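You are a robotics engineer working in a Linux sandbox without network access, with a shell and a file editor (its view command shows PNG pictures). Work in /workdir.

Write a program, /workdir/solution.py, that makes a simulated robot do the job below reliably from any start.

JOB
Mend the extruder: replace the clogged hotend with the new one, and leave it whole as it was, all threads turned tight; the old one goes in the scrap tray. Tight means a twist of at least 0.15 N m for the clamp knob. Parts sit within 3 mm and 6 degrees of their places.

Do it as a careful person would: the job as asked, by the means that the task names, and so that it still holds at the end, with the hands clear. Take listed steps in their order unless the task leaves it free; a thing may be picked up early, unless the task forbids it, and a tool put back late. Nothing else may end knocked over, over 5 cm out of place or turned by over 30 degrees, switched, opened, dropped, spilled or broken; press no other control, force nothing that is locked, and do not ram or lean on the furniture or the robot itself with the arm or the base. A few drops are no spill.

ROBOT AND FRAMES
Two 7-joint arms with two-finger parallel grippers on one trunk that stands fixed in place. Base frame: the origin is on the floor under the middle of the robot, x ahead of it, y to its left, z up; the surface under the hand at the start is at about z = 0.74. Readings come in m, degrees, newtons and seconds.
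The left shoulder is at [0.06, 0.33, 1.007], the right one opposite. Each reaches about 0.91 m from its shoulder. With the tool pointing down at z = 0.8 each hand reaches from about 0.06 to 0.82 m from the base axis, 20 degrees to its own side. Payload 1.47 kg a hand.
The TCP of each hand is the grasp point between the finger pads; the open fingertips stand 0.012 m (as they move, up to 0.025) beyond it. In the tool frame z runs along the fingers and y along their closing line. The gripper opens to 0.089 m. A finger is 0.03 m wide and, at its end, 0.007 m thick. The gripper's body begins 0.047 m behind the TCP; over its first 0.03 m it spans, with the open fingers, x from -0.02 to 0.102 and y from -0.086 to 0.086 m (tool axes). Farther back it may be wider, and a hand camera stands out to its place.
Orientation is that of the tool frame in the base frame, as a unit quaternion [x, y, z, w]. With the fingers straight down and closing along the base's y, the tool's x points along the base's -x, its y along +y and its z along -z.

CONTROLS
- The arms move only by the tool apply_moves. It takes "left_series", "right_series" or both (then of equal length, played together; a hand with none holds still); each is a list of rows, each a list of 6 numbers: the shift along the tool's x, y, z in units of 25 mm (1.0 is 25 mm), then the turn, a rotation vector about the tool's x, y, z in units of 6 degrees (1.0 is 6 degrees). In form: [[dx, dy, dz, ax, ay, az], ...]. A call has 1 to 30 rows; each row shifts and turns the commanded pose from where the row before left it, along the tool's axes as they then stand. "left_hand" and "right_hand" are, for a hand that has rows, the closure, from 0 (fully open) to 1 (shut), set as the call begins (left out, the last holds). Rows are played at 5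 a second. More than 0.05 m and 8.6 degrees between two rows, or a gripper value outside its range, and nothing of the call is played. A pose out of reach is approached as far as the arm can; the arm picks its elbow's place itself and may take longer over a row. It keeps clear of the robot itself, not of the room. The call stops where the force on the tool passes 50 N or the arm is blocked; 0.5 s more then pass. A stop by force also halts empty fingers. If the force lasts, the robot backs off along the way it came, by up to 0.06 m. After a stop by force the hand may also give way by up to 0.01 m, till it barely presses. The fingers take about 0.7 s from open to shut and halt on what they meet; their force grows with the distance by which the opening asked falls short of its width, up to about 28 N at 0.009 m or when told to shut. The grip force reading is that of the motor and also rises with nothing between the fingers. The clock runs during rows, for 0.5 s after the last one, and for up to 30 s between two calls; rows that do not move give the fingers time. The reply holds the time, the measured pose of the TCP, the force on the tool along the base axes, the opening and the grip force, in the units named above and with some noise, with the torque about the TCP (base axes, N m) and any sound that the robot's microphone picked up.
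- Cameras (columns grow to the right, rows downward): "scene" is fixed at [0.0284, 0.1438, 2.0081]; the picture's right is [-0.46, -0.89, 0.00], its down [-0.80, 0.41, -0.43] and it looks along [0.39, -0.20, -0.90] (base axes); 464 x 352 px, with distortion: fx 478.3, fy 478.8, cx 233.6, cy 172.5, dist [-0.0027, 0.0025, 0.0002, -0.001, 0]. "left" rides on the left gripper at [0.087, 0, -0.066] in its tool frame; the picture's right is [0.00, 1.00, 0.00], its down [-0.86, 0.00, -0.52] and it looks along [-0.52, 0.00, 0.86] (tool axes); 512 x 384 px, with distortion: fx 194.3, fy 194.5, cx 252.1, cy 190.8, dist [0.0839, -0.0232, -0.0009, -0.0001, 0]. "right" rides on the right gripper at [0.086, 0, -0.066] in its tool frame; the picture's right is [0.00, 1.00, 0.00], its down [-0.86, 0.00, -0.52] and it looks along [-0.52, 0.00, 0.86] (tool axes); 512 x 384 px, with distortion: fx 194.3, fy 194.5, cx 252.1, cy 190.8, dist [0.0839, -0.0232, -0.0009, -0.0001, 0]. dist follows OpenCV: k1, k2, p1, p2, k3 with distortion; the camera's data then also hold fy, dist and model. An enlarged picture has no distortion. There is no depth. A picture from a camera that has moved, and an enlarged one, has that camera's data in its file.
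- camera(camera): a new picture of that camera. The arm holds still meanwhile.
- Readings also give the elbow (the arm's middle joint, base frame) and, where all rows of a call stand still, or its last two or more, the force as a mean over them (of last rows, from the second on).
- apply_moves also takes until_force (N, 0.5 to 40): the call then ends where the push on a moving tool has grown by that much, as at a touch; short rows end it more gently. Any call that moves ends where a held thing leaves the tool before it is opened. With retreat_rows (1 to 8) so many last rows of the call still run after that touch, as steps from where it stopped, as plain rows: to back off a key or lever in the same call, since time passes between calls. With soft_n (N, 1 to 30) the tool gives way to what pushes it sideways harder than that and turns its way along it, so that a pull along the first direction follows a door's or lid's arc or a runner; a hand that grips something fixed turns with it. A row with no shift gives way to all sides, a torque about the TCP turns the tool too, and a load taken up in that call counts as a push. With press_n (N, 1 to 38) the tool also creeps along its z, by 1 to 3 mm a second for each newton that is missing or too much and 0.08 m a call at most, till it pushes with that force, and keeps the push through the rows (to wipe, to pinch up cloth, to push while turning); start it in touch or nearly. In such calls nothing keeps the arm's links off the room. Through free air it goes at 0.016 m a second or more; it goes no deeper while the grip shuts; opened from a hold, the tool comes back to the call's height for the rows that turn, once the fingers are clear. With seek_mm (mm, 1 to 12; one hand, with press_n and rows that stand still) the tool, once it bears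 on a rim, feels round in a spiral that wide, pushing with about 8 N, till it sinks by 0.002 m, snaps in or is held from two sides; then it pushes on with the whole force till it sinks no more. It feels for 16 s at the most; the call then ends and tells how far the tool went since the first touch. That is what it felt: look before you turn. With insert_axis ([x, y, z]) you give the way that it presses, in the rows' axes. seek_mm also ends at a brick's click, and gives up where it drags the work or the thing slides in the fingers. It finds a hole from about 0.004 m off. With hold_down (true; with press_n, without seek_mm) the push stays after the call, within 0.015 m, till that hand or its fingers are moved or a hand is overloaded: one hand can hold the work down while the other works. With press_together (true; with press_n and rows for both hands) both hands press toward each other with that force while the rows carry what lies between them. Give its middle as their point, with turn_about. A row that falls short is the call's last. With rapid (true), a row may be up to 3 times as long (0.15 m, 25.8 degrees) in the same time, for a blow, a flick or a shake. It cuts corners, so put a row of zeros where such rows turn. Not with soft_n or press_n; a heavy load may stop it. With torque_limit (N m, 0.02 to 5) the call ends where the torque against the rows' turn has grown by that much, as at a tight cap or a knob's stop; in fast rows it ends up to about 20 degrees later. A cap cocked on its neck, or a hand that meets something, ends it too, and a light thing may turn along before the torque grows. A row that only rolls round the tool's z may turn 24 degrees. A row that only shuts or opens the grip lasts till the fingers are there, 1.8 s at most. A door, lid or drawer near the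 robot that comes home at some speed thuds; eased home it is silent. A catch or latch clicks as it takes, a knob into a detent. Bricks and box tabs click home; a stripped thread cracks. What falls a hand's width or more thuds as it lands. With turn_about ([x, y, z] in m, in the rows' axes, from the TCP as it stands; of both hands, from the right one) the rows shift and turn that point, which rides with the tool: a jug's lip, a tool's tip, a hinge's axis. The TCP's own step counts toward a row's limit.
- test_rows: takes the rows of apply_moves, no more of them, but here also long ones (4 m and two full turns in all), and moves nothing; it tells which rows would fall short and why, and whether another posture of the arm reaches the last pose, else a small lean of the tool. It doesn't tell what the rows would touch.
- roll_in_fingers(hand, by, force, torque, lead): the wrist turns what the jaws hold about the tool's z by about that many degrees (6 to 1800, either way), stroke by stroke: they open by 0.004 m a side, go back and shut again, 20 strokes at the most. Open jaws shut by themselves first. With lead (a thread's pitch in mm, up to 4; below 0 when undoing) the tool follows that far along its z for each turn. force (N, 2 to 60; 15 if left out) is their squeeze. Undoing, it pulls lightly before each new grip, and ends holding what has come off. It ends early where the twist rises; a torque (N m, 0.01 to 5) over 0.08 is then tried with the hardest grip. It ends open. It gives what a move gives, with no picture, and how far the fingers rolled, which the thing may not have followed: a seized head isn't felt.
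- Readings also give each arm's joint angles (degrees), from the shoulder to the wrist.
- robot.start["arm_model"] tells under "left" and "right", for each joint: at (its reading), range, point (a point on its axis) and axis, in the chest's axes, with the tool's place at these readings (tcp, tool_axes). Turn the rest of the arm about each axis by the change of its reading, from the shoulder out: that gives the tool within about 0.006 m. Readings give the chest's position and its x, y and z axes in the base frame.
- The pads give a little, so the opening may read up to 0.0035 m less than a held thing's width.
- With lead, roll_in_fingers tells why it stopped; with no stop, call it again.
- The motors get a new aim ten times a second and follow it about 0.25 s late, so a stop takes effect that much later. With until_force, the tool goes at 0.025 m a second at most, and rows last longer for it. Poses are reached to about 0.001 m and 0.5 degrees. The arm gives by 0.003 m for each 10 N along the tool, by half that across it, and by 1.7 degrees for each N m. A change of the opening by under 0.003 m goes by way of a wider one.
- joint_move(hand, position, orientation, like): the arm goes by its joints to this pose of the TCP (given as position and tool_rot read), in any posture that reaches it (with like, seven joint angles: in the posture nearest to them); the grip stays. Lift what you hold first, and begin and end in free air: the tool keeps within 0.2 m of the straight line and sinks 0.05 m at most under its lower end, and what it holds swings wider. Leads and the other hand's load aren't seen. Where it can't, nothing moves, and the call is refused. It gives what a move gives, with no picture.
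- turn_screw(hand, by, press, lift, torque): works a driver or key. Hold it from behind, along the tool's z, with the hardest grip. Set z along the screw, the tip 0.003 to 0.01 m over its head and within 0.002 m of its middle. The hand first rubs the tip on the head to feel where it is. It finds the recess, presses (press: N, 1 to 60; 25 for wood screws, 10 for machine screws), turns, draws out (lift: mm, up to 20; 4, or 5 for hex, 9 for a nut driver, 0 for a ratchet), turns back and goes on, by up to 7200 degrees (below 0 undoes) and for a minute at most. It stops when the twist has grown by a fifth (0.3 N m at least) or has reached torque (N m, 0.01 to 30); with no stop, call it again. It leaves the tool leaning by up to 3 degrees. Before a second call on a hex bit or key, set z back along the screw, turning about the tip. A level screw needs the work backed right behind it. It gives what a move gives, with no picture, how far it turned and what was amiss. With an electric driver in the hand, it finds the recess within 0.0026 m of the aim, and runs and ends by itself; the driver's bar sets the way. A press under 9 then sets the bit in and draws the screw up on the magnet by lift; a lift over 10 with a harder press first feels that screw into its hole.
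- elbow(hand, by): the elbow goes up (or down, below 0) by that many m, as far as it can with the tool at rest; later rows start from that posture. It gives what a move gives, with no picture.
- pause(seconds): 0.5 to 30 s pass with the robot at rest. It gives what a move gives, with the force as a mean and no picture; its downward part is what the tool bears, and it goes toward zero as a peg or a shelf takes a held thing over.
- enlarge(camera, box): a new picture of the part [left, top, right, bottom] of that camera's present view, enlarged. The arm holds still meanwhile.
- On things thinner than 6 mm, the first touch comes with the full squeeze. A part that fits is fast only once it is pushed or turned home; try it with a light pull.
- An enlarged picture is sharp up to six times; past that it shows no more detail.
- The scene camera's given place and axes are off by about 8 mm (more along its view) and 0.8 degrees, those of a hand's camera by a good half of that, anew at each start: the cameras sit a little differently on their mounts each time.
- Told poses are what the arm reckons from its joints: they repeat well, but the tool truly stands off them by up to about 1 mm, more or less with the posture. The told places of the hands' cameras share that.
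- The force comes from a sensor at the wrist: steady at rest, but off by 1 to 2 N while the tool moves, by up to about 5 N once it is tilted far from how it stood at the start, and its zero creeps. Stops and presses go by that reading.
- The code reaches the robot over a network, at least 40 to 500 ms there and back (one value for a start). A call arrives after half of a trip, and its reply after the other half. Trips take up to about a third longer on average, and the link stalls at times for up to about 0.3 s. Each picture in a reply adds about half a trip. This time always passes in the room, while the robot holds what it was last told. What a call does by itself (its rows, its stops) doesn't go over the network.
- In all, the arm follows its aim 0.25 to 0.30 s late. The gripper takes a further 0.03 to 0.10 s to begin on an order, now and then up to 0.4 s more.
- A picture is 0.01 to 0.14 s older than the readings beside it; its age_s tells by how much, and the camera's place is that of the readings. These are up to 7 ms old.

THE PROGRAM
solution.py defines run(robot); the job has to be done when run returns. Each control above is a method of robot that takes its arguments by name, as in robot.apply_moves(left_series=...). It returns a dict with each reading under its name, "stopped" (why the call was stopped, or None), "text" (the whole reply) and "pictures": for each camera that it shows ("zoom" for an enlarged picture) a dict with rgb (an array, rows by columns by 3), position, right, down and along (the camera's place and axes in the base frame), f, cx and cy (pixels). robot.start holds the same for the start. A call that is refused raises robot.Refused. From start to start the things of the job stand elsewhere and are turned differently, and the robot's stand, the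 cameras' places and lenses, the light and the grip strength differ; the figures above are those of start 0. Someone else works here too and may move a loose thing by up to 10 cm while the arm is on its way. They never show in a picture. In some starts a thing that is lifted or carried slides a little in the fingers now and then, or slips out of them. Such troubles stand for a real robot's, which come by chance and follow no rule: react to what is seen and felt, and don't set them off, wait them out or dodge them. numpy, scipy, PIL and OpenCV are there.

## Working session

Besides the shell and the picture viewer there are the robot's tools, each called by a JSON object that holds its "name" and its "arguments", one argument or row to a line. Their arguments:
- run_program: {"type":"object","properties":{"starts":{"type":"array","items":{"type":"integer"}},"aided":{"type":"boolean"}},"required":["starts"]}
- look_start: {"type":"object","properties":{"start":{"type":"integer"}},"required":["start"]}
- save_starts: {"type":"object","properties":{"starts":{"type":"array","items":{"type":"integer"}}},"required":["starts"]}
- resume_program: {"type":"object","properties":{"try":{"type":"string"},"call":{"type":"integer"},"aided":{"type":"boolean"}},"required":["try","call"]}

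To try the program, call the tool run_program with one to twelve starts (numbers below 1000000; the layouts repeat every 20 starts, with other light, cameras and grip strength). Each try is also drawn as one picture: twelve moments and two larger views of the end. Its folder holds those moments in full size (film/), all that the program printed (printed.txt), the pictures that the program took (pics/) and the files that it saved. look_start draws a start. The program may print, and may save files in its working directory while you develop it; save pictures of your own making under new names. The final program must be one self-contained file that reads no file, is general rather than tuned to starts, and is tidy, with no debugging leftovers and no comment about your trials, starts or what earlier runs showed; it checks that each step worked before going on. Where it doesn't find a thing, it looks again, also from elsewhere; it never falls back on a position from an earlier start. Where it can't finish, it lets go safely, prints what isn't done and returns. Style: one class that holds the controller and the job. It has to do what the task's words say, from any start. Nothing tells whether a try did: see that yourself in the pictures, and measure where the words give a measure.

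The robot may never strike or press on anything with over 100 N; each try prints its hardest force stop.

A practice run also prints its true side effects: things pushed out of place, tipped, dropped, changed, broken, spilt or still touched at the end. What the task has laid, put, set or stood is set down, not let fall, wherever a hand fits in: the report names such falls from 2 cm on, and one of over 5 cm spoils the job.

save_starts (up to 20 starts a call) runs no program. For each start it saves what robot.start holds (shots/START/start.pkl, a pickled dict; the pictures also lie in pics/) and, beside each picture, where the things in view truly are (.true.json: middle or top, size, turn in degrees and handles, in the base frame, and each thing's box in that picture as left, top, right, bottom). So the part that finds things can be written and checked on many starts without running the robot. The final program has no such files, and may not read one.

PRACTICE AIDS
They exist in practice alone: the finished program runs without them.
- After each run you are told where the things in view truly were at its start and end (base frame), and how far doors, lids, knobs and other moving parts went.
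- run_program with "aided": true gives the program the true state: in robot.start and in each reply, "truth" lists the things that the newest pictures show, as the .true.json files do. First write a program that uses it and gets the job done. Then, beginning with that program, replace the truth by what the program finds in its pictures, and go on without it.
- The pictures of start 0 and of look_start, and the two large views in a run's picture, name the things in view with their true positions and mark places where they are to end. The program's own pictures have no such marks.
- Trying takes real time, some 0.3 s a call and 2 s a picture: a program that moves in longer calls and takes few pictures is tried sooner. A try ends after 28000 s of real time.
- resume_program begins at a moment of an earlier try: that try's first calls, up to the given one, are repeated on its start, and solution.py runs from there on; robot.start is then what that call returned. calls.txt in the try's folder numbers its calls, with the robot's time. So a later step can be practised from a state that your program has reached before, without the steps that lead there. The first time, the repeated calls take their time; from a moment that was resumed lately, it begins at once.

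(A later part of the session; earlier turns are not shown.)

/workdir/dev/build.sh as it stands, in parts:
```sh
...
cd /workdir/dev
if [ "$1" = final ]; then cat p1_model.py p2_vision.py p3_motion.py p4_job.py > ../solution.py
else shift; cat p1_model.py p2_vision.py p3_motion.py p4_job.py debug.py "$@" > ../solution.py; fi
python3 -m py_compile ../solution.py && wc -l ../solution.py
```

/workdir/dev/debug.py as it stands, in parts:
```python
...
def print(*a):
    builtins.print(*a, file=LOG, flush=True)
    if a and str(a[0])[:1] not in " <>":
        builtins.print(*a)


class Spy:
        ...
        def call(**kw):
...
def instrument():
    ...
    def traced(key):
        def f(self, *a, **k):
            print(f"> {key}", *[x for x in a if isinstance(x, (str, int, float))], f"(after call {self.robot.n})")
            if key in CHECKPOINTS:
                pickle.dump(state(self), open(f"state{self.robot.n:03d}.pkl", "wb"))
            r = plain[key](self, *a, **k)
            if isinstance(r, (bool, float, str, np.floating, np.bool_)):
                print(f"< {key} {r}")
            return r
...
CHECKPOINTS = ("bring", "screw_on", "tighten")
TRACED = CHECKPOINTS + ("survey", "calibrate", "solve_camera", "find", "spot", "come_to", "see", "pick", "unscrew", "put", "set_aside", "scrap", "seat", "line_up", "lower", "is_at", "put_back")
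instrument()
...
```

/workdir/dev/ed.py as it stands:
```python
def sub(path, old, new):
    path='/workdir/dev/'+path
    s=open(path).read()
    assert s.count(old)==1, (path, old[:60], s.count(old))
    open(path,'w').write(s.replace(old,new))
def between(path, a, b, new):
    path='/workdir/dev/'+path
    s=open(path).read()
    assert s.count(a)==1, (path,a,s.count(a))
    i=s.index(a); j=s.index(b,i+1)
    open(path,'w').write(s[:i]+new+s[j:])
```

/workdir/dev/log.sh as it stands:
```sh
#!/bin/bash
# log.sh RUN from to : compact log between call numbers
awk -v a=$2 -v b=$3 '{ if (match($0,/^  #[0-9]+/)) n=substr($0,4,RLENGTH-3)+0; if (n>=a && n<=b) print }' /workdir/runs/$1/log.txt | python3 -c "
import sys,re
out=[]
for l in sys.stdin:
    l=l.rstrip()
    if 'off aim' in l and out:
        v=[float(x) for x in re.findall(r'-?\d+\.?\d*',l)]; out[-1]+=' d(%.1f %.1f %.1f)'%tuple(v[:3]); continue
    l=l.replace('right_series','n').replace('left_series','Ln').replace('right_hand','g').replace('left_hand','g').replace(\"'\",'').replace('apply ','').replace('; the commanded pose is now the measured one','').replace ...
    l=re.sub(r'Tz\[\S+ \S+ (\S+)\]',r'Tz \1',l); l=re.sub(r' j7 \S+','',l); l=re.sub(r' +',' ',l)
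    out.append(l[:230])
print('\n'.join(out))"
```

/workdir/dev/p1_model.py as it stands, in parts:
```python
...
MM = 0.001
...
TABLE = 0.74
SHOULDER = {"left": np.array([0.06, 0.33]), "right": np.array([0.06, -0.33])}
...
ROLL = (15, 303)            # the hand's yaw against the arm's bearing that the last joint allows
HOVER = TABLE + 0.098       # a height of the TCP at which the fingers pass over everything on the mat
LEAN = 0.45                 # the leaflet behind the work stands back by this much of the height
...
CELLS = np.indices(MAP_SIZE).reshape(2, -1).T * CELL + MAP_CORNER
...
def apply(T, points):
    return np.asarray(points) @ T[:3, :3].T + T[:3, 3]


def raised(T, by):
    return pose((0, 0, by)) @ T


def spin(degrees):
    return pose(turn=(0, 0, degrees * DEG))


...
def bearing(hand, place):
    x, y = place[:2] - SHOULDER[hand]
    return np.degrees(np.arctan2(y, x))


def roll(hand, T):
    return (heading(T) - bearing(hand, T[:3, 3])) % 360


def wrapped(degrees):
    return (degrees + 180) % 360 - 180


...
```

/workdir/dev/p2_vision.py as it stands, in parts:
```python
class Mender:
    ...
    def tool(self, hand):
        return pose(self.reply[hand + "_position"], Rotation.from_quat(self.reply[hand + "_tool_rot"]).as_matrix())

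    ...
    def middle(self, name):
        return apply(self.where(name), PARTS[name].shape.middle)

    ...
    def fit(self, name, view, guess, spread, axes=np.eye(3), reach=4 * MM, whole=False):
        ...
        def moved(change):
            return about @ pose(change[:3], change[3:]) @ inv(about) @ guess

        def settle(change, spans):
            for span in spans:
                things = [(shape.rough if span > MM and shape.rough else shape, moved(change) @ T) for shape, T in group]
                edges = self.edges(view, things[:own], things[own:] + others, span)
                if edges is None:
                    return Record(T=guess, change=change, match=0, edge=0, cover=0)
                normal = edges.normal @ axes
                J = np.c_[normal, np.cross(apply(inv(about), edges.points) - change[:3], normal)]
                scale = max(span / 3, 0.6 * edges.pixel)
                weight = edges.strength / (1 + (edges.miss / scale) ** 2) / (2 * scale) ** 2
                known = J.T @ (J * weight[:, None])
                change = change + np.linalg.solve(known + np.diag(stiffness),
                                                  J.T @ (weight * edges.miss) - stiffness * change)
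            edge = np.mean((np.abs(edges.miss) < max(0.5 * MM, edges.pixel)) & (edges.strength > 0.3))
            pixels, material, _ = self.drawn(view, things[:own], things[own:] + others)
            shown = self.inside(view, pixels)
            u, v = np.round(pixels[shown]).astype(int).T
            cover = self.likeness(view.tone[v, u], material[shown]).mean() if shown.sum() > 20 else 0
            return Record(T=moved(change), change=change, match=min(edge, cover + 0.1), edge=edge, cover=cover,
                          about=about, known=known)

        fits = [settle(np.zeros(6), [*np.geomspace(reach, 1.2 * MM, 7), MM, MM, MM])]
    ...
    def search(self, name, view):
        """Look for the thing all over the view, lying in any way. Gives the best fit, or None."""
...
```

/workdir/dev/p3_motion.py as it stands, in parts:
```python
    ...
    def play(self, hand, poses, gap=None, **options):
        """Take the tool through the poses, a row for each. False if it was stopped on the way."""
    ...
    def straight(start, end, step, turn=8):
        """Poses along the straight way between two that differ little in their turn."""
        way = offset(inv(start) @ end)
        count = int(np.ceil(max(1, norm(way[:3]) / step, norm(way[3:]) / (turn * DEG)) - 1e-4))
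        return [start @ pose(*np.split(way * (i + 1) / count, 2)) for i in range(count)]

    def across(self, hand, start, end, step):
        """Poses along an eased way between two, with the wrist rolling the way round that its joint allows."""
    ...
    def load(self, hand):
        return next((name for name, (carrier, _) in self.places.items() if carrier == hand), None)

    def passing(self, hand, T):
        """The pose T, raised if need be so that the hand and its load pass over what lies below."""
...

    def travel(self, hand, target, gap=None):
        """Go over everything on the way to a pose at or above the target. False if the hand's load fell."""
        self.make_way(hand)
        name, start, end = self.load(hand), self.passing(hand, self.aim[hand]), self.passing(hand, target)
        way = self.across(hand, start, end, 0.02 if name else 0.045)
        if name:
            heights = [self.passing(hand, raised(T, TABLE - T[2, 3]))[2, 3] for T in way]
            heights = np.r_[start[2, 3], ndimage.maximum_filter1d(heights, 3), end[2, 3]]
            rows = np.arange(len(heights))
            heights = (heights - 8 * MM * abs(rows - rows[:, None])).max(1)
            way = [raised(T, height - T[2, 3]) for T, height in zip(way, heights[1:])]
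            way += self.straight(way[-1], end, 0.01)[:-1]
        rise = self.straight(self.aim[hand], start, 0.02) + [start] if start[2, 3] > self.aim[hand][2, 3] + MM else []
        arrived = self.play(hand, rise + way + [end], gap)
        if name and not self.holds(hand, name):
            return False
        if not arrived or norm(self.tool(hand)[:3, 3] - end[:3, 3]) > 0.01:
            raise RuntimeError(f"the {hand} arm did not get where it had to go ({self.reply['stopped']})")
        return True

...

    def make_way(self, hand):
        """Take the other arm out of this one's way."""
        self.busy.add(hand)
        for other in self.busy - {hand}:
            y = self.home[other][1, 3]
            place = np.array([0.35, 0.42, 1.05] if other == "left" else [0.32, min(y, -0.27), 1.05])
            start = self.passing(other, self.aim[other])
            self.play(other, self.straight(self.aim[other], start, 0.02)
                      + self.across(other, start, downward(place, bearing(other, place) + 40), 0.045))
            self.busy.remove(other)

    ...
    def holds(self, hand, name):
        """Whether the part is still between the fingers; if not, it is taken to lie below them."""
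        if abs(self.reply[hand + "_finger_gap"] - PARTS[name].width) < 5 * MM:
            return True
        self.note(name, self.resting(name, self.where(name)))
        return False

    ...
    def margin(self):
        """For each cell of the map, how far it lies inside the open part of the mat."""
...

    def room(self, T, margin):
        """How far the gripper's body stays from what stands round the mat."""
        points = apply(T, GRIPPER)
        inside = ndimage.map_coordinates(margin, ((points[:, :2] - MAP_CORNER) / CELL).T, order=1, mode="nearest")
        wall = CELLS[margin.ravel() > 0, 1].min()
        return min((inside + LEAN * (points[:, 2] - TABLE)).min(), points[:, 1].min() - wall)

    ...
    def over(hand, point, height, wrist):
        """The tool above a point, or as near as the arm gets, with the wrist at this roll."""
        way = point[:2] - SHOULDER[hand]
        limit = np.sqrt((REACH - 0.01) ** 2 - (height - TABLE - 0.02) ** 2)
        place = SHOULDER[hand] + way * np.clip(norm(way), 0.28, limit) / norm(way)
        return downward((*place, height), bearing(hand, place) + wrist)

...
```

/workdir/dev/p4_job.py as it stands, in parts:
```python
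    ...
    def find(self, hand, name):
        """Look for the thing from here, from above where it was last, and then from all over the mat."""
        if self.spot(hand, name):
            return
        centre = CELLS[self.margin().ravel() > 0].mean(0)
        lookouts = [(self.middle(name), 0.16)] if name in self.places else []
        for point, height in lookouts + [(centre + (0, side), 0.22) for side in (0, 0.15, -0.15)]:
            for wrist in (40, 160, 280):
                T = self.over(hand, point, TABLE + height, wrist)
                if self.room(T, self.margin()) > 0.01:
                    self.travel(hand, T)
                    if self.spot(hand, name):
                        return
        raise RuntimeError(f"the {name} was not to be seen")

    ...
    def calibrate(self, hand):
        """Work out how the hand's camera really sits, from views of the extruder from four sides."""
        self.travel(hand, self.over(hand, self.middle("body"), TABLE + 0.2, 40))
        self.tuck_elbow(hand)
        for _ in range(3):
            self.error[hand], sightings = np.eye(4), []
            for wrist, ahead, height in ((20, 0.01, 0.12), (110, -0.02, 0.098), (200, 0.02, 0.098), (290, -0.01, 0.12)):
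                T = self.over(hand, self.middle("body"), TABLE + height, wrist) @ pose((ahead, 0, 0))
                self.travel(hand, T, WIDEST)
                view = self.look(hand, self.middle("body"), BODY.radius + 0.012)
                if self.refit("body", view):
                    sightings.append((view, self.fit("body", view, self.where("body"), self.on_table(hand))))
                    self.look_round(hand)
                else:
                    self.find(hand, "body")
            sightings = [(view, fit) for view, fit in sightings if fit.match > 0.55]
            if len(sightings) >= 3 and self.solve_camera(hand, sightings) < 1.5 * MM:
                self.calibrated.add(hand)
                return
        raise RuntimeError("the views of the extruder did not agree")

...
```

{"name": "run_program", "arguments": {
  "starts": [1],
  "aided": true
}}

```text
start 1: the program ran to its end; ended at 119 s after 37 calls; force stops 0; side effects: none; picture: runs/011_start1/film.png
truly, at the start (base frame, m): extruder body middle [0.633, -0.284, 0.761], turned -160.0 degrees; new hotend middle [0.562, -0.152, 0.751], turned -151.0 degrees; hotend clamp middle [0.629, -0.272, 0.765], turned -160.0 degrees; fan shroud middle [0.622, -0.252, 0.766], turned -160.0 degrees; clamp knob middle [0.656, -0.262, 0.787], turned -160.0 degrees; clamp knob middle [0.602, -0.282, 0.787], turned -160.0 degrees; clogged hotend middle [0.62, -0.246, 0.759], turned -160.0 degrees; scrap top [0.575, 0.03, 0.744], turned -90.0 degrees; scrap tray middle [0.575, 0.03, 0.754], turned -90.0 degrees; plug-in relay middle [0.566, 0.175, 0.764], turned -90.0 degrees; blade fuse middle [0.566, 0.22, 0.759], turned -90.0 degrees; terminal plug middle [0.614,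 0.194, 0.759], turned -90.0 degrees; parts stand middle [0.59, 0.22, 0.748], turned -90.0 degrees; blade fuse middle [0.566, 0.265, 0.759], turned -90.0 degrees; terminal plug middle [0.614, 0.246, 0.759], turned -90.0 degrees
truly, at the end (base frame, m): extruder body middle [0.633, -0.284, 0.761], turned -160.0 degrees; new hotend middle [0.562, -0.152, 0.751], turned -151.0 degrees; hotend clamp middle [0.629, -0.272, 0.765], turned -160.0 degrees; fan shroud middle [0.622, -0.252, 0.766], turned -160.0 degrees; clamp knob middle [0.656, -0.262, 0.787], turned -160.0 degrees; clamp knob middle [0.602, -0.282, 0.787], turned -160.0 degrees; clogged hotend middle [0.62, -0.246, 0.759], turned -160.0 degrees; scrap top [0.575, 0.03, 0.744], turned -90.0 degrees; scrap tray middle [0.575, 0.03, 0.754], turned -90.0 degrees; plug-in relay middle [0.566, 0.175, 0.764], turned -90.0 degrees; terminal plug middle [0.614, 0.194, 0.759], turned -90.0 degrees; leaflet middle [0.887, -0.151, 0.873], turned -84.0 degrees; blade fuse middle [0.566, 0.22, 0.759], turned -90.0 degrees; thumb nut middle [0.711, 0.19, 0.751], turned 90.0 degrees; parts stand middle [0.59, 0.22, 0.748], turned -90.0 degrees; terminal plug middle [0.614, 0.246, 0.759], turned -90.0 degrees
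-5.7, 56.7, -36.3] None 220
r300 28 [0.5796, -0.08, 0.8793] [0.234, -0.293, 1.2461] [5.2, 27.2, 24.4, 98.0, -13.2, 57.7, -111.2] None 300
elbow 0.1 29 [0.5796, -0.0799, 0.8793] [0.2339, -0.292, 1.246] [5.2, 27.2, 24.4, 97.9, -13.2, 57.7, -111.2] None 300
elbow -0.01 30 [0.5797, -0.08, 0.8795] [0.243, -0.3102, 1.2408] [-3.2, 29.4, 34.7, 97.7, -19.4, 58.8, -107.2] None 300
elbow 0.1 31 [0.5796, -0.0799, 0.8793] [0.235, -0.2939, 1.2453] [4.3, 27.4, 25.4, 97.9, -13.7, 57.8, -110.8] None 300
w15 35 [0.5798, -0.08, 0.8793] [0.2018, -0.2249, 1.2469] [42.1, 26.5, -19.5, 97.9, 10.3, 57.5, 158.5] None 15
w303 41 [0.5791, -0.0795, 0.8792] [0.234, -0.294, 1.246] [4.5, 27.2, 25.2, 98.3, -13.6, 57.4, -114.2] None 303
w15 47 [0.5791, -0.0797, 0.8798] [0.2007, -0.2248, 1.2481] [42.6, 26.4, -20.0, 98.1, 10.7, 57.4, 158.0] None 15
w303 51 [0.579, -0.0798, 0.8796] [0.2338, -0.2939, 1.246] [4.5, 27.2, 25.2, 98.1, -13.4, 57.7, -114.5] None 303
w15 57 [0.5796, -0.08, 0.8798] [0.2, -0.2249, 1.248] [42.8, 26.3, -20.1, 98.4, 10.6, 57.0, 158.2] None 15
w303 60 [0.5792, -0.0795, 0.8798] [0.2341, -0.2939, 1.2461] [4.5, 27.2, 25.2, 98.0, -13.5, 57.7, -114.5] None 303
w15 66 [0.5796, -0.0797, 0.8797] [0.201, -0.2249, 1.2471] [42.7, 26.6, -20.1, 97.9, 10.6, 57.5, 158.4] None 15
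elbow -0.06 68 [0.5793, -0.0793, 0.88] [0.1601, -0.1169, 1.1889] [76.8, 48.0, -68.9, 95.2, 47.3, 70.9, 136.6] None 15
w303 74 [0.5797, -0.0794, 0.8797] [0.1999, -0.2241, 1.2471] [42.9, 26.4, -20.2, 98.2, 10.3, 57.1, -129.8] None 303
w15 80 [0.5795, -0.08, 0.8794] [0.161, -0.118, 1.19] [76.4, 47.7, -68.3, 95.1, 46.6, 70.7, 137.1] None 15
w303 86 [0.5798, -0.0797, 0.8797] [0.2007, -0.2251, 1.2472] [42.5, 26.5, -19.9, 97.9, 10.5, 57.4, -130.1] None 303
w15 92 [0.5793, -0.0799, 0.88] [0.159, -0.1161, 1.1891] [77.1, 48.1, -69.2, 95.4, 47.3, 70.7, 136.6] None 15
w303 96 [0.5795, -0.0801, 0.88] [0.2, -0.2239, 1.2468] [43.1, 26.6, -20.5, 97.9, 10.6, 57.5, -129.8] None 303
w15 99 [0.5796, -0.0801, 0.88] [0.1599, -0.117, 1.1889] [76.8, 48.1, -69.1, 95.2, 47.5, 71.0, 136.5] None 15
r300 104 [0.5799, -0.0801, 0.8797] [0.1998, -0.2241, 1.2469] [43.2, 26.6, -20.7, 98.0, 10.9, 57.3, -127.3] None 300
r20 109 [0.5798, -0.0801, 0.8798] [0.1608, -0.1189, 1.192] [76.5, 47.2, -68.1, 95.5, 46.5, 70.2, 131.8] None 20
r300 114 [0.5799, -0.0798, 0.8798] [0.2, -0.2241, 1.247] [43.2, 26.6, -20.7, 98.0, 10.9, 57.4, -127.1] None 300
r20 118 [0.5797, -0.0799, 0.8798] [0.1611, -0.12, 1.192] [76.4, 47.2, -68.0, 95.4, 46.4, 70.2, 132.1] None 20
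```

```bash
cd /workdir; head -40 runs/011_start1/printed.txt | cut -c1-330
```

```text
r20 8 [0.5791, -0.0798, 0.8797] [0.2509, -0.325, 1.235] [-9.3, 32.0, 42.6, 97.3, -24.3, 60.4, 175.8] None 20
elbow 0.1 8 [0.5791, -0.0799, 0.8799] [0.2452, -0.314, 1.2399] [-4.8, 30.0, 36.7, 97.5, -20.3, 59.4, 173.3] None 20
elbow -0.02 11 [0.5799, -0.0799, 0.8802] [0.176, -0.163, 1.2251] [67.0, 36.0, -51.5, 96.6, 31.3, 62.8, 140.5] None 20
elbow -0.05 12 [0.5795, -0.0796, 0.8797] [0.1569, -0.102, 1.172] [78.7, 52.9, -74.2, 94.6, 52.8, 74.7, 129.1] None 20
clock: 11.8
left_position: [0.3503, 0.4198, 1.0504]
left_tool_rot: [-0.477, 0.879, 0.001, -0.001]
left_wrist_force: [0.0, -0.1, -0.1]
left_wrist_torque: [0.02, -0.01, 0.0]
left_finger_gap: 0.0888
left_finger_force: 0.1
left_joint angles: [-1.5, -35.2, -11.6, 133.9, -6.9, 81.0, -132.8]
left_elbow: [-
elbow 0.1 14 [0.58, -0.0798, 0.8798] [0.2021, -0.2281, 1.2479] [40.9, 26.3, -17.9, 98.0, 9.2, 57.3, 154.2] None 20
elbow -0.01 15 [0.5796, -0.0799, 0.8793] [0.1931, -0.205, 1.243] [51.8, 28.7, -31.2, 97.7, 17.0, 58.5, 149.3] None 20
elbow -0.02 16 [0.5797, -0.0798, 0.8795] [0.1762, -0.164, 1.2251] [66.7, 35.9, -51.1, 96.7, 31.0, 62.6, 140.7] None 20
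elbow 0.1 17 [0.5795, -0.0796, 0.8795] [0.212, -0.2491, 1.25] [29.2, 25.2, -4.1, 98.1, 2.0, 56.8, 158.9] None 20
r120 20 [0.5797, -0.0799, 0.8797] [0.2228, -0.272, 1.2489] [16.3, 25.5, 10.9, 98.2, -5.3, 56.7, 63.4] None 120
elbow 0.1 20 [0.5797, -0.0799, 0.8797] [0.2228, -0.272, 1.2489] [16.3, 25.5, 10.9, 98.2, -5.3, 56.7, 63.5] None 120
elbow -0.01 22 [0.58, -0.0801, 0.8798] [0.238, -0.301, 1.244] [0.9, 28.1, 29.4, 97.8, -15.6, 58.1, 70.1] None 120
elbow 0.1 23 [0.58, -0.08, 0.8796] [0.2249, -0.275, 1.249] [14.4, 25.8, 13.3, 98.0, -7.0, 57.0, 64.5] None 120
r220 25 [0.5799, -0.0801, 0.8797] [0.2369, -0.2999, 1.244] [1.4, 28.0, 28.9, 98.0, -15.6, 57.9, -29.9] None 220
elbow 0.1 26 [0.5798, -0.08, 0.8797] [0.2231, -0.2721, 1.249] [16.3, 25.5, 11.0, 98.2, -5.7, 56.7, -36.3] None 220
r300 28 [0.5796, -0.08, 0.8793] [0.234, -0.293, 1.2461] [5.2, 27.2, 24.4, 98.0, -13.2, 57.7, -111.2] None 300
elbow 0.1 29 [0.5796, -0.0799, 0.8793] [0.2339, -0.292, 1.246] [5.2, 27.2, 24.4, 97.9, -13.2, 57.7, -111.2] None 300
elbow -0.01 30 [0.5797, -0.08, 0.8795] [0.243, -0.3102, 1.2408] [-3.2, 29.4, 34.7, 97.7, -19.4, 58.8, -107.2] None 300
elbow 0.1 31 [0.5796, -0.0799, 0.8793] [0.235, -0.2939, 1.2453] [4.3, 27.4, 25.4, 97.9, -13.7, 57.8, -110.8] None 300
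w15 35 [0.5798, -0.08, 0.8793] [0.2018, -0.2249, 1.2469] [42.1, 26.5, -19.5, 97.9, 10.3, 57.5, 158.5] None 15
w303 41 [0.5791, -0.0795, 0.8792] [0.234, -0.294, 1.246] [4.5, 27.2, 25.2, 98.3, -13.6, 57.4, -114.2] None 303
w15 47 [0.5791, -0.0797, 0.8798] [0.2007, -0.2248, 1.2481] [42.6, 26.4, -20.0, 98.1, 10.7, 57.4, 158.0] None 15
w303 51 [0.579, -0.0798, 0.8796] [0.2338, -0.2939, 1.246] [4.5, 27.2, 25.2, 98.1, -13.4, 57.7, -114.5] None 303
w15 57 [0.5796, -0.08, 0.8798] [0.2, -0.2249, 1.248] [42.8, 26.3, -20.1, 98.4, 10.6, 57.0, 158.2] None 15
w303 60 [0.5792, -0.0795, 0.8798] [0.2341, -0.2939, 1.2461] [4.5, 27.2, 25.2, 98.0, -13.5, 57.7, -114.5] None 303
w15 66 [0.5796, -0.0797, 0.8797] [0.201, -0.2249, 1.2471] [42.7, 26.6, -20.1, 97.9, 10.6, 57.5, 158.4] None 15
elbow -0.06 68 [0.5793, -0.0793, 0.88] [0.1601, -0.1169, 1.1889] [76.8, 48.0, -68.9, 95.2, 47.3, 70.9, 136.6] None 15
w303 74 [0.5797, -0.0794, 0.8797] [0.1999, -0.2241, 1.2471] [42.9, 26.4, -20.2, 98.2, 10.3, 57.1, -129.8] None 303
w15 80 [0.5795, -0.08, 0.8794] [0.161, -0.118, 1.19] [76.4, 47.7, -68.3, 95.1, 46.6, 70.7, 137.1] None 15
w303 86 [0.5798, -0.0797, 0.8797] [0.2007, -0.2251, 1.2472] [42.5, 26.5, -19.9, 97.9, 10.5, 57.4, -130.1] None 303
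w15 92 [0.5793, -0.0799, 0.88] [0.159, -0.1161, 1.1891] [77.1, 48.1, -69.2, 95.4, 47.3, 70.7, 136.6] None 15
w303 96 [0.5795, -0.0801, 0.88] [0.2, -0.2239, 1.2468] [43.1, 26.6, -20.5, 97.9, 10.6, 57.5, -129.8] None 303
```

```bash
cd /workdir/runs; grep -H -E "^  (fit|search)" 00[6-9]*/log.txt 010*/log.txt | python3 -c "
import sys,re
n=0
for l in sys.stdin:
    m=re.search(r'edge (\S+) cover (\S+)',l)
    if m:
        n+=1
        e,c=map(float,m.groups())
        if e-c>0.25 or (l.startswith('010') and min(e,c+.1)<0.62): print(l.strip()[:150])
print(n)"
```

```text
007_start7/log.txt:  fit(0.0s) left knob #21: edge 0.84 cover 0.57 [591.4 -152.6 739.8 | 63.3 0.1 0.0]
007_start9/log.txt:  fit(0.0s) left knob #33: edge 0.96 cover 0.51 [705.0 -104.6 739.7 | 0.9 0.1 -0.1]
007_start9/log.txt:  fit(0.0s) right knob #63: edge 0.82 cover 0.55 [709.8 -161.5 739.8 | 4.8 0.1 -0.1]
007_start9/log.txt:  fit(0.0s) right knob #87: edge 1.00 cover 0.74 [677.0 -235.4 738.3 | 122.5 -7.1 0.1]
007_start9/log.txt:  fit(0.0s) left knob #504: edge 0.86 cover 0.38 [641.1 -43.5 738.5 | -119.2 0.2 0.3]
007_start9/log.txt:  fit(0.0s) left knob #504: edge 0.90 cover 0.39 [642.3 -41.5 737.6 | -119.2 1.2 0.3]
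008_start2/log.txt:  fit(0.0s) left knob #99: edge 0.93 cover 0.64 [650.5 -139.1 739.8 | -48.3 -0.1 0.1]
009_start7/log.txt:  fit(0.0s) left knob #131: edge 0.88 cover 0.60 [591.1 -150.3 740.2 | 52.6 -0.0 -0.1]
009_start7/log.txt:  fit(0.0s) left knob #199: edge 0.93 cover 0.62 [590.9 -149.0 740.4 | 50.5 -0.1 -0.2]
009_start9/log.txt:  fit(0.0s) left knob #61: edge 0.97 cover 0.58 [705.1 -103.6 739.6 | -5.1 -0.0 0.1]
009_start9/log.txt:  fit(0.0s) left knob #127: edge 0.97 cover 0.60 [705.4 -102.3 740.0 | -20.8 -0.1 0.0]
009_start9/log.txt:  fit(0.0s) left knob #197: edge 0.93 cover 0.64 [706.2 -99.6 740.1 | -25.9 -0.2 -0.0]
009_start9/log.txt:  fit(0.0s) right knob #242: edge 0.96 cover 0.68 [684.6 -153.5 739.7 | -21.2 -0.1 0.0]
009_start9/log.txt:  fit(0.0s) right knob #289: edge 0.92 cover 0.66 [684.9 -154.6 739.8 | -20.6 -0.2 0.0]
010_start0/log.txt:  fit(0.1s) body #20: edge 0.22 cover 0.53 [449.9 -124.2 743.2 | -31.9 -0.8 -0.1]
010_start0/log.txt:  fit(0.0s) left knob #23: edge 0.97 cover 0.65 [463.8 -105.0 740.1 | -31.7 0.2 -0.4]
010_start0/log.txt:  fit(0.0s) right knob #77: edge 0.55 cover 0.69 [364.8 -200.5 738.6 | 132.5 -0.2 0.2]
010_start0/log.txt:  fit(0.1s) shroud #89: edge 0.59 cover 0.87 [336.2 -102.2 765.4 | -5.6 0.5 -0.0]
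010_start0/log.txt:  fit(0.1s) shroud #89: edge 0.51 cover 0.88 [335.2 -102.1 765.2 | -5.5 -3.3 0.0]
010_start0/log.txt:  fit(0.0s) left knob #156: edge 0.94 cover 0.66 [555.6 -70.3 704.0 | 130.3 0.0 -0.0]
010_start0/log.txt:  fit(0.0s) right knob #201: edge 0.49 cover 0.81 [438.0 -157.4 770.4 | 147.6 0.1 0.1]
010_start0/log.txt:  fit(0.0s) right knob #207: edge 0.54 cover 0.70 [437.8 -157.9 769.5 | 147.3 0.2 -0.3]
010_start0/log.txt:  fit(0.0s) right knob #209: edge 0.90 cover 0.62 [438.1 -157.1 751.8 | 147.0 -0.3 -0.3]
010_start0/log.txt:  fit(0.0s) right knob #213: edge 0.98 cover 0.62 [380.2 -219.9 738.2 | 131.9 -0.1 -0.2]
010_start0/log.txt:  fit(0.0s) right knob #223: edge 0.47 cover 0.83 [437.5 -158.0 769.2 | 147.4 -0.2 -0.1]
010_start0/log.txt:  fit(0.1s) body #262: edge 0.15 cover 0.63 [450.8 -130.2 739.7 | -22.4 -0.0 -0.0]
010_start0/log.txt:  fit(0.0s) right knob #266: edge 0.96 cover 0.69 [440.1 -158.0 740.7 | -31.3 -0.1 0.1]
010_start0/log.txt:  fit(0.1s) body #268: edge 0.60 cover 0.87 [454.3 -133.9 739.9 | -30.9 -0.0 -0.2]
010_start1/log.txt:  fit(0.1s) body #11: edge 0.54 cover 0.79 [630.1 -267.7 737.9 | -70.0 0.6 0.9]
010_start1/log.txt:  fit(0.1s) body #14: edge 0.35 cover 0.74 [627.6 -271.9 743.1 | -72.6 0.5 -0.1]
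010_start1/log.txt:  fit(0.1s) body #17: edge 0.40 cover 0.73 [625.9 -277.3 736.9 | -69.4 0.1 0.1]
010_start1/log.txt:  fit(0.0s) left knob #23: edge 0.97 cover 0.40 [656.5 -263.4 740.1 | -70.0 -0.1 -0.4]
010_start1/log.txt:  fit(0.0s) left knob #47: edge 0.56 cover 0.74 [665.3 -165.1 737.6 | 129.4 -0.0 0.0]
010_start1/log.txt:  fit(0.1s) tray #111: edge 0.40 cover 0.82 [574.1 39.5 739.4 | 0.1 -0.1 -0.0]
010_start1/log.txt:  search(0.4s) tray #113: edge 0.61 cover 0.84 [574.1 35.0 739.4 | 0.3 -0.1 -0.0]
010_start1/log.txt:  fit(0.1s) new hotend #122: edge 0.41 cover 0.66 [573.5 -166.8 732.0 | -62.3 -0.0 0.0]
010_start1/log.txt:  fit(0.0s) left knob #166: edge 0.55 cover 0.78 [655.0 -262.5 755.0 | 129.4 -0.1 -0.1]
010_start1/log.txt:  fit(0.0s) right knob #216: edge 0.00 cover 0.03 [520.1 -300.4 704.0 | 112.6 0.0 0.0]
010_start1/log.txt:  fit(0.0s) right knob #225: edge 0.51 cover 0.76 [601.7 -285.7 769.9 | 127.4 -0.1 -0.2]
010_start1/log.txt:  fit(0.1s) body #261: edge 0.13 cover 0.48 [629.9 -277.0 739.7 | -66.8 -0.0 0.0]
010_start2/log.txt:  fit(0.1s) body #14: edge 0.52 cover 0.71 [644.6 -169.6 743.2 | -6.6 -0.0 0.8]
010_start2/log.txt:  fit(0.1s) body #17: edge 0.44 cover 0.80 [643.5 -170.5 734.5 | -6.6 0.5 -0.6]
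010_start2/log.txt:  fit(0.1s) body #259: edge 0.21 cover 0.63 [651.0 -164.4 739.7 | -0.9 0.0 -0.0]
010_start4/log.txt:  fit(0.1s) body #14: edge 0.43 cover 0.76 [621.1 -99.3 736.9 | 68.7 0.7 -0.2]
010_start4/log.txt:  fit(0.0s) left knob #23: edge 0.79 cover 0.36 [597.0 -90.7 740.6 | 70.7 0.5 -0.1]
010_start4/log.txt:  fit(0.0s) left knob #47: edge 0.59 cover 0.70 [514.6 -64.9 739.0 | 146.9 -0.2 0.0]
010_start4/log.txt:  fit(0.0s) right knob #53: edge 0.90 cover 0.30 [652.8 -107.5 740.4 | 71.9 0.4 0.2]
010_start4/log.txt:  search(0.2s) right knob #81: edge 0.61 cover 0.87 [678.6 -137.3 704.0 | 1.7 -0.0 0.0]
010_start4/log.txt:  fit(0.0s) right knob #83: edge 0.01 cover 0.19 [679.2 -137.1 704.0 | 1.6 -0.0 0.0]
010_start4/log.txt:  search(0.2s) right knob #110: edge 0.55 cover 0.90 [680.0 -137.7 704.0 | 4.6 -0.0 -0.0]
010_start4/log.txt:  fit(0.0s) right knob #112: edge 0.00 cover 0.15 [680.0 -137.7 704.0 | 4.6 -0.0 -0.0]
010_start4/log.txt:  search(0.2s) right knob #139: edge 0.60 cover 0.88 [680.1 -137.5 704.0 | -3.4 -0.0 0.0]
010_start4/log.txt:  fit(0.0s) right knob #141: edge 0.01 cover 0.18 [676.4 -138.6 704.0 | -3.4 -0.0 0.0]
010_start4/log.txt:  search(0.2s) right knob #159: edge 0.59 cover 0.93 [679.2 -117.4 704.0 | -1.4 -0.0 -0.0]
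010_start4/log.txt:  fit(0.0s) right knob #161: edge 0.07 cover 0.03 [680.8 -119.0 704.0 | -2.6 -0.0 -0.0]
010_start5/log.txt:  fit(0.1s) body #11: edge 0.48 cover 0.78 [531.8 -147.8 737.1 | -37.4 0.0 0.0]
010_start5/log.txt:  fit(0.1s) body #14: edge 0.19 cover 0.49 [525.4 -144.7 744.1 | -37.3 0.0 0.0]
010_start5/log.txt:  fit(0.1s) body #17: edge 0.10 cover 0.42 [517.4 -141.6 743.9 | -40.0 -0.2 -0.6]
010_start5/log.txt:  fit(0.1s) body #20: edge 0.12 cover 0.35 [516.2 -167.6 735.2 | -31.9 0.2 0.0]
010_start5/log.txt:  fit(0.0s) right knob #77: edge 0.57 cover 0.71 [440.2 -230.4 738.6 | 126.6 -0.1 -0.0]
010_start5/log.txt:  fit(0.0s) right knob #77: edge 0.98 cover 0.72 [437.5 -226.7 739.1 | 126.6 -5.9 -0.0]
010_start5/log.txt:  fit(0.1s) old hotend #121: edge 0.61 cover 0.68 [550.6 197.1 773.8 | 42.8 -0.4 -0.1]
010_start5/log.txt:  fit(0.0s) left knob #172: edge 0.57 cover 0.79 [540.4 -130.3 755.5 | 145.4 -0.2 0.1]
010_start5/log.txt:  fit(0.0s) left knob #176: edge 0.98 cover 0.63 [539.4 -128.9 755.2 | 145.4 -0.1 0.0]
010_start5/log.txt:  fit(0.0s) right knob #218: edge 0.56 cover 0.76 [508.7 -176.1 769.3 | 141.8 0.1 -0.1]
010_start5/log.txt:  fit(0.0s) right knob #220: edge 0.98 cover 0.67 [507.9 -177.1 751.5 | 141.3 -0.2 0.2]
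010_start5/log.txt:  fit(0.0s) right knob #224: edge 1.00 cover 0.67 [509.5 -176.3 768.4 | 141.9 0.3 -0.2]
010_start5/log.txt:  fit(0.0s) right knob #226: edge 0.98 cover 0.62 [509.5 -176.6 750.9 | 141.4 0.4 0.0]
010_start5/log.txt:  fit(0.1s) body #264: edge 0.17 cover 0.65 [528.4 -153.0 739.7 | -38.8 -0.0 -0.0]
010_start6/log.txt:  fit(0.0s) right knob #232: edge 0.59 cover 0.73 [459.3 -160.1 768.9 | 145.9 0.0 -0.0]
010_start6/log.txt:  fit(0.0s) right knob #234: edge 1.00 cover 0.60 [459.3 -159.5 752.2 | 145.9 -0.2 -0.1]
010_start6/log.txt:  fit(0.1s) body #288: edge 0.13 cover 0.36 [458.6 -128.2 739.8 | -3.4 -0.0 0.0]
010_start7/log.txt:  fit(0.1s) old hotend #125: edge 0.93 cover 0.61 [589.9 204.5 729.8 | 68.0 0.0 0.2]
010_start8/log.txt:  fit(0.1s) body #11: edge 0.48 cover 0.80 [683.0 -75.0 735.1 | -18.3 -0.1 0.4]
010_start8/log.txt:  fit(0.1s) body #14: edge 0.07 cover 0.53 [677.7 -72.8 743.4 | -22.8 -0.1 -0.3]
010_start8/log.txt:  fit(0.1s) body #17: edge 0.17 cover 0.47 [666.7 -72.5 741.9 | -18.8 0.2 -0.0]
010_start8/log.txt:  fit(0.1s) body #20: edge 0.25 cover 0.52 [668.4 -88.4 735.4 | -13.6 0.1 -0.3]
010_start8/log.txt:  fit(0.1s) old hotend #120: edge 0.52 cover 0.71 [642.4 110.5 766.2 | 17.1 12.1 -0.0]
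010_start8/log.txt:  fit(0.0s) clamp #156: edge 0.00 cover 0.04 [695.5 -260.3 720.9 | -28.5 -0.0 0.0]
010_start8/log.txt:  fit(0.1s) body #271: edge 0.41 cover 0.69 [676.7 -77.3 739.5 | -19.2 0.0 0.0]
010_start8/log.txt:  fit(0.0s) right knob #271: edge 0.96 cover 0.67 [670.1 -105.5 739.8 | -19.7 -0.3 -0.2]
952
```

```bash
cd /workdir/dev; ./log.sh 010_start0 196 228 | grep -v "^[<>] \(lower\|is_at\|see\)" | cut -c1-190; echo; ./log.sh 010_start1 214 222 | cut -c1-150; echo; ./log.sh 010_start8 154 162 | cut -c1-150
```

```text
 #197 t475 {uf: 4 n: 13} p[365.8 -201.0 777.9] ely -0.26 F[-0.2 0.2 -0.4] Tz 0.0 gap35.2/0.0 d(-0.4 0.3 1.1)
 #198 t476 {g: 0.876 n: 1} p[365.9 -201.3 777.9] ely -0.26 F[-0.2 0.2 -0.2] Tz 0.0 gap22.1/28.0 mean[-0.28 0.26 -0.15] d(-0.3 -0.0 1.1)
 #199 t478 {uf: 12 n: 8} p[365.5 -201.4 813.0] ely -0.24 F[-0.3 0.2 -0.7] Tz -0.01 gap22.1/28.0 d(-0.7 -0.1 1.1)
> put right right knob seat (after call 199)
> seat right right knob (after call 199)
 #200 t482 {rapid: True n: 14} p[437.9 -157.0 843.8] ely -0.31 F[-0.2 0.0 -0.4] Tz -0.01 gap22.1/28.0 d(0.1 -0.2 0.8)
> line_up right right knob (after call 200)
 fit(0.0s) right knob #201: edge 0.49 cover 0.81 [438.0 -157.4 770.4 | 147.6 0.1 0.1]
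 fit(0.0s) right knob #201: edge 0.76 cover 0.81 [434.5 -155.4 771.2 | 147.6 -5.0 0.1]
 fit(0.1s) body #201: edge 0.80 cover 0.85 [448.9 -130.5 739.6 | -22.3 -0.0 -0.0]
< line_up True
 #202 t484 {uf: 3 n: 5} p[435.0 -155.6 824.9] ely -0.31 F[-0.1 0.1 0.1] Tz 0.0 gap22.1/28.0 d(-0.9 -0.0 0.6)
> line_up right right knob (after call 202)
 fit(0.0s) right knob #203: edge 0.81 cover 0.69 [436.6 -157.7 752.4 | 147.4 -0.2 0.2]
 fit(0.1s) body #203: edge 0.92 cover 0.81 [449.2 -130.5 739.4 | -22.4 -0.1 0.0]
< line_up True
 #204 t486 {uf: 3 n: 5} p[436.5 -154.5 821.0] ely -0.32 F[0.0 0.1 0.1] Tz -0.01 gap22.1/27.0 STOP row 4 : the force on the tool changed by as much as was asked; the commanded pose now lies o
 #205 t487 {uf: 3 n: 3} p[435.5 -155.5 819.4] ely -0.32 F[-0.4 -0.2 -0.1] Tz -0.01 gap22.1/28.0 STOP row 2 : the force on the tool changed by as much as was asked; the commanded pose now lie
> put right right knob seat (after call 205)
> seat right right knob (after call 205)
 #206 t489 {n: 5} p[435.6 -156.2 842.5] ely -0.30 F[0.0 0.0 -0.3] Tz -0.01 gap22.1/28.0 d(-0.5 -0.9 0.9)
> line_up right right knob (after call 206)
 fit(0.0s) right knob #207: edge 0.54 cover 0.70 [437.8 -157.9 769.5 | 147.3 0.2 -0.3]
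 fit(0.0s) right knob #207: edge 0.93 cover 0.72 [432.0 -154.3 770.1 | 147.3 -6.8 -0.3]
 fit(0.1s) body #207: edge 0.86 cover 0.84 [448.4 -131.2 739.7 | -21.6 -0.0 0.0]
< line_up True
 #208 t491 {uf: 3 n: 5} p[434.7 -154.4 823.9] ely -0.31 F[0.1 0.4 0.1] Tz -0.02 gap22.1/28.0 d(0.4 0.7 -0.1)
> line_up right right knob (after call 208)
 fit(0.0s) right knob #209: edge 0.90 cover 0.62 [438.1 -157.1 751.8 | 147.0 -0.3 -0.3]
 fit(0.1s) body #209: edge 0.90 cover 0.80 [448.9 -131.1 739.5 | -21.8 -0.1 0.0]
< line_up True
 #210 t493 {uf: 3 n: 4} p[434.8 -154.5 820.9] ely -0.31 F[0.2 0.4 0.3] Tz -0.02 gap22.1/28.0 STOP row 3 : the force on the tool changed by as much as was asked; the commanded pose now lies o
 #211 t494 {uf: 3 n: 3} p[434.6 -154.8 820.8] ely -0.31 F[0.2 0.3 0.2] Tz -0.01 gap22.1/27.0 STOP row 2 : the force on the tool changed by as much as was asked; the commanded pose now lies o
> put right right knob seat (after call 211)
> set_aside right right knob right (after call 211)
 #212 t497 {n: 11} p[377.3 -216.0 810.1] ely -0.28 F[0.2 0.2 0.2] Tz -0.01 gap22.1/28.0 d(-0.1 -0.1 -0.0)
 fit(0.0s) right knob #213: edge 0.98 cover 0.62 [380.2 -219.9 738.2 | 131.9 -0.1 -0.2]
 #214 t500 {uf: 2.5 n: 12} p[377.4 -215.8 778.0] ely -0.30 F[0.4 0.2 0.3] Tz -0.02 gap22.1/28.0 STOP row 10 : the force on the tool changed by as much as was asked; the commanded pose now li
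 #215 t501 {uf: 2.5 n: 4} p[377.3 -215.9 777.9] ely -0.30 F[0.2 0.0 0.5] Tz -0.01 gap22.1/28.0 STOP row 2 : the force on the tool changed by as much as was asked; the commanded pose now lies
 #216 t502 {g: 0.606 n: 1} p[377.2 -216.0 777.9] ely -0.30 F[0.2 0.1 0.2] Tz -0.02 gap35.2/0.0 mean[0.17 0.12 0.33] d(-0.1 -0.1 0.3)
> come_to right knob seat (after call 216)
 #217 t505 {g: 0.606 n: 9} p[379.7 -220.5 838.0] ely -0.30 F[-0.3 -0.1 -0.4] Tz -0.01 gap35.2/0.0 d(-0.3 -0.3 0.0)
 fit(0.0s) right knob #218: edge 0.81 cover 0.93 [382.4 -222.2 704.0 | 132.2 -0.0 0.0]
> pick right right knob (after call 218)
 #219 t508 {uf: 4 n: 13} p[382.3 -222.4 777.2] ely -0.31 F[-0.1 -0.2 -0.3] Tz 0.0 gap35.2/0.0 d(-0.1 -0.2 0.4)
 #220 t510 {g: 0.876 n: 1} p[382.3 -222.4 777.3] ely -0.31 F[-0.4 -0.2 -0.4] Tz -0.01 gap22.1/28.0 mean[-0.18 -0.18 -0.36] d(-0.1 -0.2 0.5)
 #221 t512 {uf: 12 n: 7} p[382.1 -222.1 811.6] ely -0.30 F[-0.3 -0.2 -0.9] Tz -0.01 gap22.1/28.0 d(-0.3 0.1 0.3)
> put right right knob seat (after call 221)
> seat right right knob (after call 221)
 #222 t514 {n: 8} p[437.9 -158.4 842.7] ely -0.31 F[-0.4 -0.2 -0.6] Tz 0.0 gap22.1/28.0 d(-0.2 -0.2 0.3)
> line_up right right knob (after call 222)
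 fit(0.0s) right knob #223: edge 0.47 cover 0.83 [437.5 -158.0 769.2 | 147.4 -0.2 -0.1]
 fit(0.0s) right knob #223: edge 0.79 cover 0.84 [433.9 -155.9 770.1 | 147.4 -4.2 -0.1]
 fit(0.1s) body #223: edge 0.82 cover 0.83 [449.3 -131.3 739.5 | -21.6 -0.1 -0.0]
< line_up True
 #224 t516 {uf: 3 n: 5} p[438.0 -157.8 824.3] ely -0.31 F[0.2 -0.2 0.0] Tz 0.0 gap22.1/28.0 d(-0.2 -0.1 -0.2)
> line_up right right knob (after call 224)
 fit(0.0s) right knob #225: edge 0.78 cover 0.76 [438.4 -158.4 751.7 | 147.6 -0.1 -0.1]
 fit(0.1s) body #225: edge 0.88 cover 0.81 [449.7 -131.0 739.5 | -21.8 -0.1 0.0]
< line_up True
 #226 t518 {uf: 3 n: 4} p[438.1 -157.8 818.0] ely -0.31 F[-0.1 0.0 0.3] Tz -0.02 gap22.1/28.0 STOP row 4 : the force on the tool changed by as much as was asked; the commanded pose now lies 
> screw_on right right knob (after call 226)
 #227 t523 {torque_limit: 0.08 g: 0.786 rapid: True n: 17} p[438.4 -158.4 817.5] ely -0.31 F[0.1 0.3 -1.8] Tz -0.02 gap22.1/9.0 d(-0.1 0.2 -0.3)
 #228 t527 {g: 0.606 n: 15} p[439.3 -157.0 815.4] ely -0.31 F[-0.3 0.0 -0.3] Tz -0.01 gap35.5/0.0 d(0.4 0.9 0.4)

 #214 t462 {g: 0.606 n: 1} p[520.3 -300.5 777.2] ely -0.33 F[0.4 -0.3 0.3] Tz 0.0 gap35.3/0.0 mean[0.29 -0.28 0.31] d(0.1 -0.3 0.4)
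> come_to right knob seat (after call 214)
 #215 t464 {g: 0.606 n: 7} p[520.2 -299.9 838.5] ely -0.33 F[0.4 -0.2 0.1] Tz 0.0 gap35.3/0.0 mean[0.22 -0.17 0.15] d(0.0 0.2 0.5)
> see right right knob (after call 215)
 fit(0.0s) right knob #216: edge 0.00 cover 0.03 [520.1 -300.4 704.0 | 112.6 0.0 0.0]
 search(0.1s) right knob #216: none
> find right right knob (after call 216)
> spot right right knob (after call 216)
 search(0.1s) right knob #218: edge 0.72 cover 0.89 [456.1 -329.6 704.0 | 5.8 -0.0 0.0]
< spot True
< see False
 #219 t467 {g: 0.606 n: 4} p[455.6 -329.9 838.3] ely -0.33 F[0.2 0.0 0.6] Tz 0.0 gap35.3/0.0 d(-0.5 -0.3 0.3)
> see right right knob (after call 219)
 fit(0.0s) right knob #220: edge 0.81 cover 0.94 [455.9 -329.9 704.0 | 8.4 -0.0 0.0]
< see True
> is_at right knob seat (after call 220)
< is_at False
> pick right right knob (after call 220)
> lower right (after call 220)
 #221 t470 {uf: 4 n: 13} p[456.0 -330.2 777.1] ely -0.33 F[0.5 -0.4 0.1] Tz 0.0 gap35.3/0.0 d(0.1 -0.3 0.3)
< lower 0.0002568475604102227
 #222 t471 {g: 0.876 n: 1} p[456.0 -330.0 777.1] ely -0.33 F[0.2 -0.3 0.4] Tz 0.0 gap22.8/28.0 mean[0.36 -0.31 0.31] d(0.1 -0.1 0.3)

 #154 t378 {g: 0.0 n: 1} p[695.2 -260.4 757.7] ely -0.18 F[0.0 0.0 0.1] Tz -0.01 gap88.8/0.0 mean[0.28 0.03 0.6] d(-0.3 -0.1 -0.0)
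> come_to clamp seat (after call 154)
 #155 t380 {g: 0.0 n: 8} p[695.3 -259.8 838.1] ely -0.19 F[0.1 -0.1 -0.1] Tz 0.0 gap88.8/0.0 mean[0.0 -0.1 -0.01] d(-0.2 0.5 0.1)
> see right clamp (after call 155)
 fit(0.0s) clamp #156: edge 0.00 cover 0.04 [695.5 -260.3 720.9 | -28.5 -0.0 0.0]
 search(0.1s) clamp #156: none
> find right clamp (after call 156)
> spot right clamp (after call 156)
 search(0.2s) clamp #158: edge 0.93 cover 0.90 [729.8 -324.6 721.0 | 147.1 0.0 -0.0]
< spot True
< see False
 #159 t383 {g: 0.0 n: 4} p[729.8 -325.4 837.7] ely -0.23 F[0.2 0.0 -0.2] Tz 0.0 gap88.8/0.0 d(0.0 -0.8 -0.3)
> see right clamp (after call 159)
 fit(0.0s) clamp #160: edge 1.00 cover 0.81 [729.7 -324.8 720.8 | 147.3 -0.0 0.0]
< see True
> is_at clamp seat (after call 160)
< is_at False
> pick right clamp (after call 160)
> lower right (after call 160)
 #161 t387 {uf: 4 n: 17} p[729.2 -324.8 757.7] ely -0.23 F[0.2 -0.3 -0.1] Tz 0.0 gap88.8/0.0 d(-0.5 0.0 -0.0)
< lower -3.1266766402193724e-05
 #162 t388 {g: 0.234 n: 1} p[729.1 -324.8 757.8] ely -0.23 F[0.0 -0.2 0.2] Tz 0.01 gap80.0/28.0 mean[-0.01 -0.13 0.23] d(-0.6 0.0 0.1)
```

```bash
cd /workdir/dev; python3 - <<'E'
from ed import *
sub('p2_vision.py','''            return Record(T=moved(change), change=change, match=min(edge, cover + 0.1), edge=edge, cover=cover,
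                          about=about, known=known)
''','''            match = np.clip(cover + 0.1, edge - 0.2, edge)      # glare may wash the colours out
            return Record(T=moved(change), change=change, match=match, edge=edge, cover=cover, about=about, known=known)
''')
between('p3_motion.py','    def travel(self','    def make_way(','''    def route(self, hand, target):
        """Poses that lead over everything to a pose at or above the target."""
        name, start, end = self.load(hand), self.passing(hand, self.aim[hand]), self.passing(hand, target)
        way = self.across(hand, start, end, 0.02 if name else 0.045)
        if name:
            heights = [self.passing(hand, raised(T, TABLE - T[2, 3]))[2, 3] for T in way]
            heights = np.r_[start[2, 3], ndimage.maximum_filter1d(heights, 3), end[2, 3]]
            rows = np.arange(len(heights))
            heights = (heights - 8 * MM * abs(rows - rows[:, None])).max(1)
            way = [raised(T, height - T[2, 3]) for T, height in zip(way, heights[1:])]
            way += self.straight(way[-1], end, 0.01)[:-1]
        rise = self.straight(self.aim[hand], start, 0.02) + [start] if start[2, 3] > self.aim[hand][2, 3] + MM else []
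        return rise + way + [end]

    def travel(self, hand, target, gap=None):
        """Go over everything on the way to a pose at or above the target. False if the hand's load fell."""
        self.make_way(hand)
        name = self.load(hand)
        if hand == "right" and not name:
            self.tuck_elbow(gap)
        for _ in range(2):
            way = self.route(hand, target)
            arrived = self.play(hand, way, gap)
            if name and not self.holds(hand, name):
                return False
            if arrived and norm(self.tool(hand)[:3, 3] - way[-1][:3, 3]) < 0.01:
                return True
            if "blocked" not in str(self.reply["stopped"]):
                break
            self.call("elbow", hand=hand, by=0.1)
            self.aim[hand] = self.tool(hand)
        raise RuntimeError(f"the {hand} arm did not get where it had to go")

    def tuck_elbow(self, gap):
        """Swing the right elbow inward if a roll of the wrist could take it out toward the wall."""
        T = self.aim["right"]
        inward = apply(spin(-bearing("right", T[:3, 3])), np.array(self.reply["right_elbow"]) - (*SHOULDER["right"], 0))[1]
        if inward - SWING * (ROLL[1] - roll("right", T)) > -0.025:
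            return
        T = self.over("right", self.mat_centre(), TABLE + 0.2, 40)
        self.play("right", self.route("right", T), gap)
        angles = self.reply["right_joint angles"]
        like = np.array([bearing("right", T[:3, 3]) + 60, 30, -60, angles[3], 30, angles[5], angles[6] - 20])
        if angles[1] < 0:
            like[:3] = wrapped(like[0] + 180), -like[1], wrapped(like[2] + 180)
        self.call("joint_move", hand="right", position=T[:3, 3].tolist(), like=like.tolist(),
                  orientation=Rotation.from_matrix(T[:3, :3]).as_quat().tolist())
        self.aim["right"], self.checks["right"] = self.tool("right"), 0

''')
sub('p3_motion.py','''    def room(self, T, margin):''','''    def mat_centre(self):
        return CELLS[self.margin().ravel() > 0].mean(0)

    def room(self, T, margin):''')
sub('p4_job.py','''        centre = CELLS[self.margin().ravel() > 0].mean(0)
''','')
sub('p4_job.py','[(centre + (0, side), 0.22)','[(self.mat_centre() + (0, side), 0.22)')
sub('p4_job.py','''        self.travel(hand, self.over(hand, self.middle("body"), TABLE + 0.2, 40))
        self.tuck_elbow(hand)
''','')
sub('p1_model.py','''HOVER = TABLE''','''SWING = 0.0004              # how far the right elbow swings out for each degree of that roll
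HOVER = TABLE''')
sub('debug.py','"put_back")','"put_back", "holds")')
sub('debug.py','''            print(f"> {key}",''','''            if key == "holds":
                r = plain[key](self, *a, **k)
                if not r:
                    print("LOST", *a, f"(after call {self.robot.n})")
                return r
            if key == "find":
                print("FIND", *a, f"(after call {self.robot.n})")
            print(f"> {key}",''')
E
./build.sh dev
```

```text
1318 ../solution.py
```

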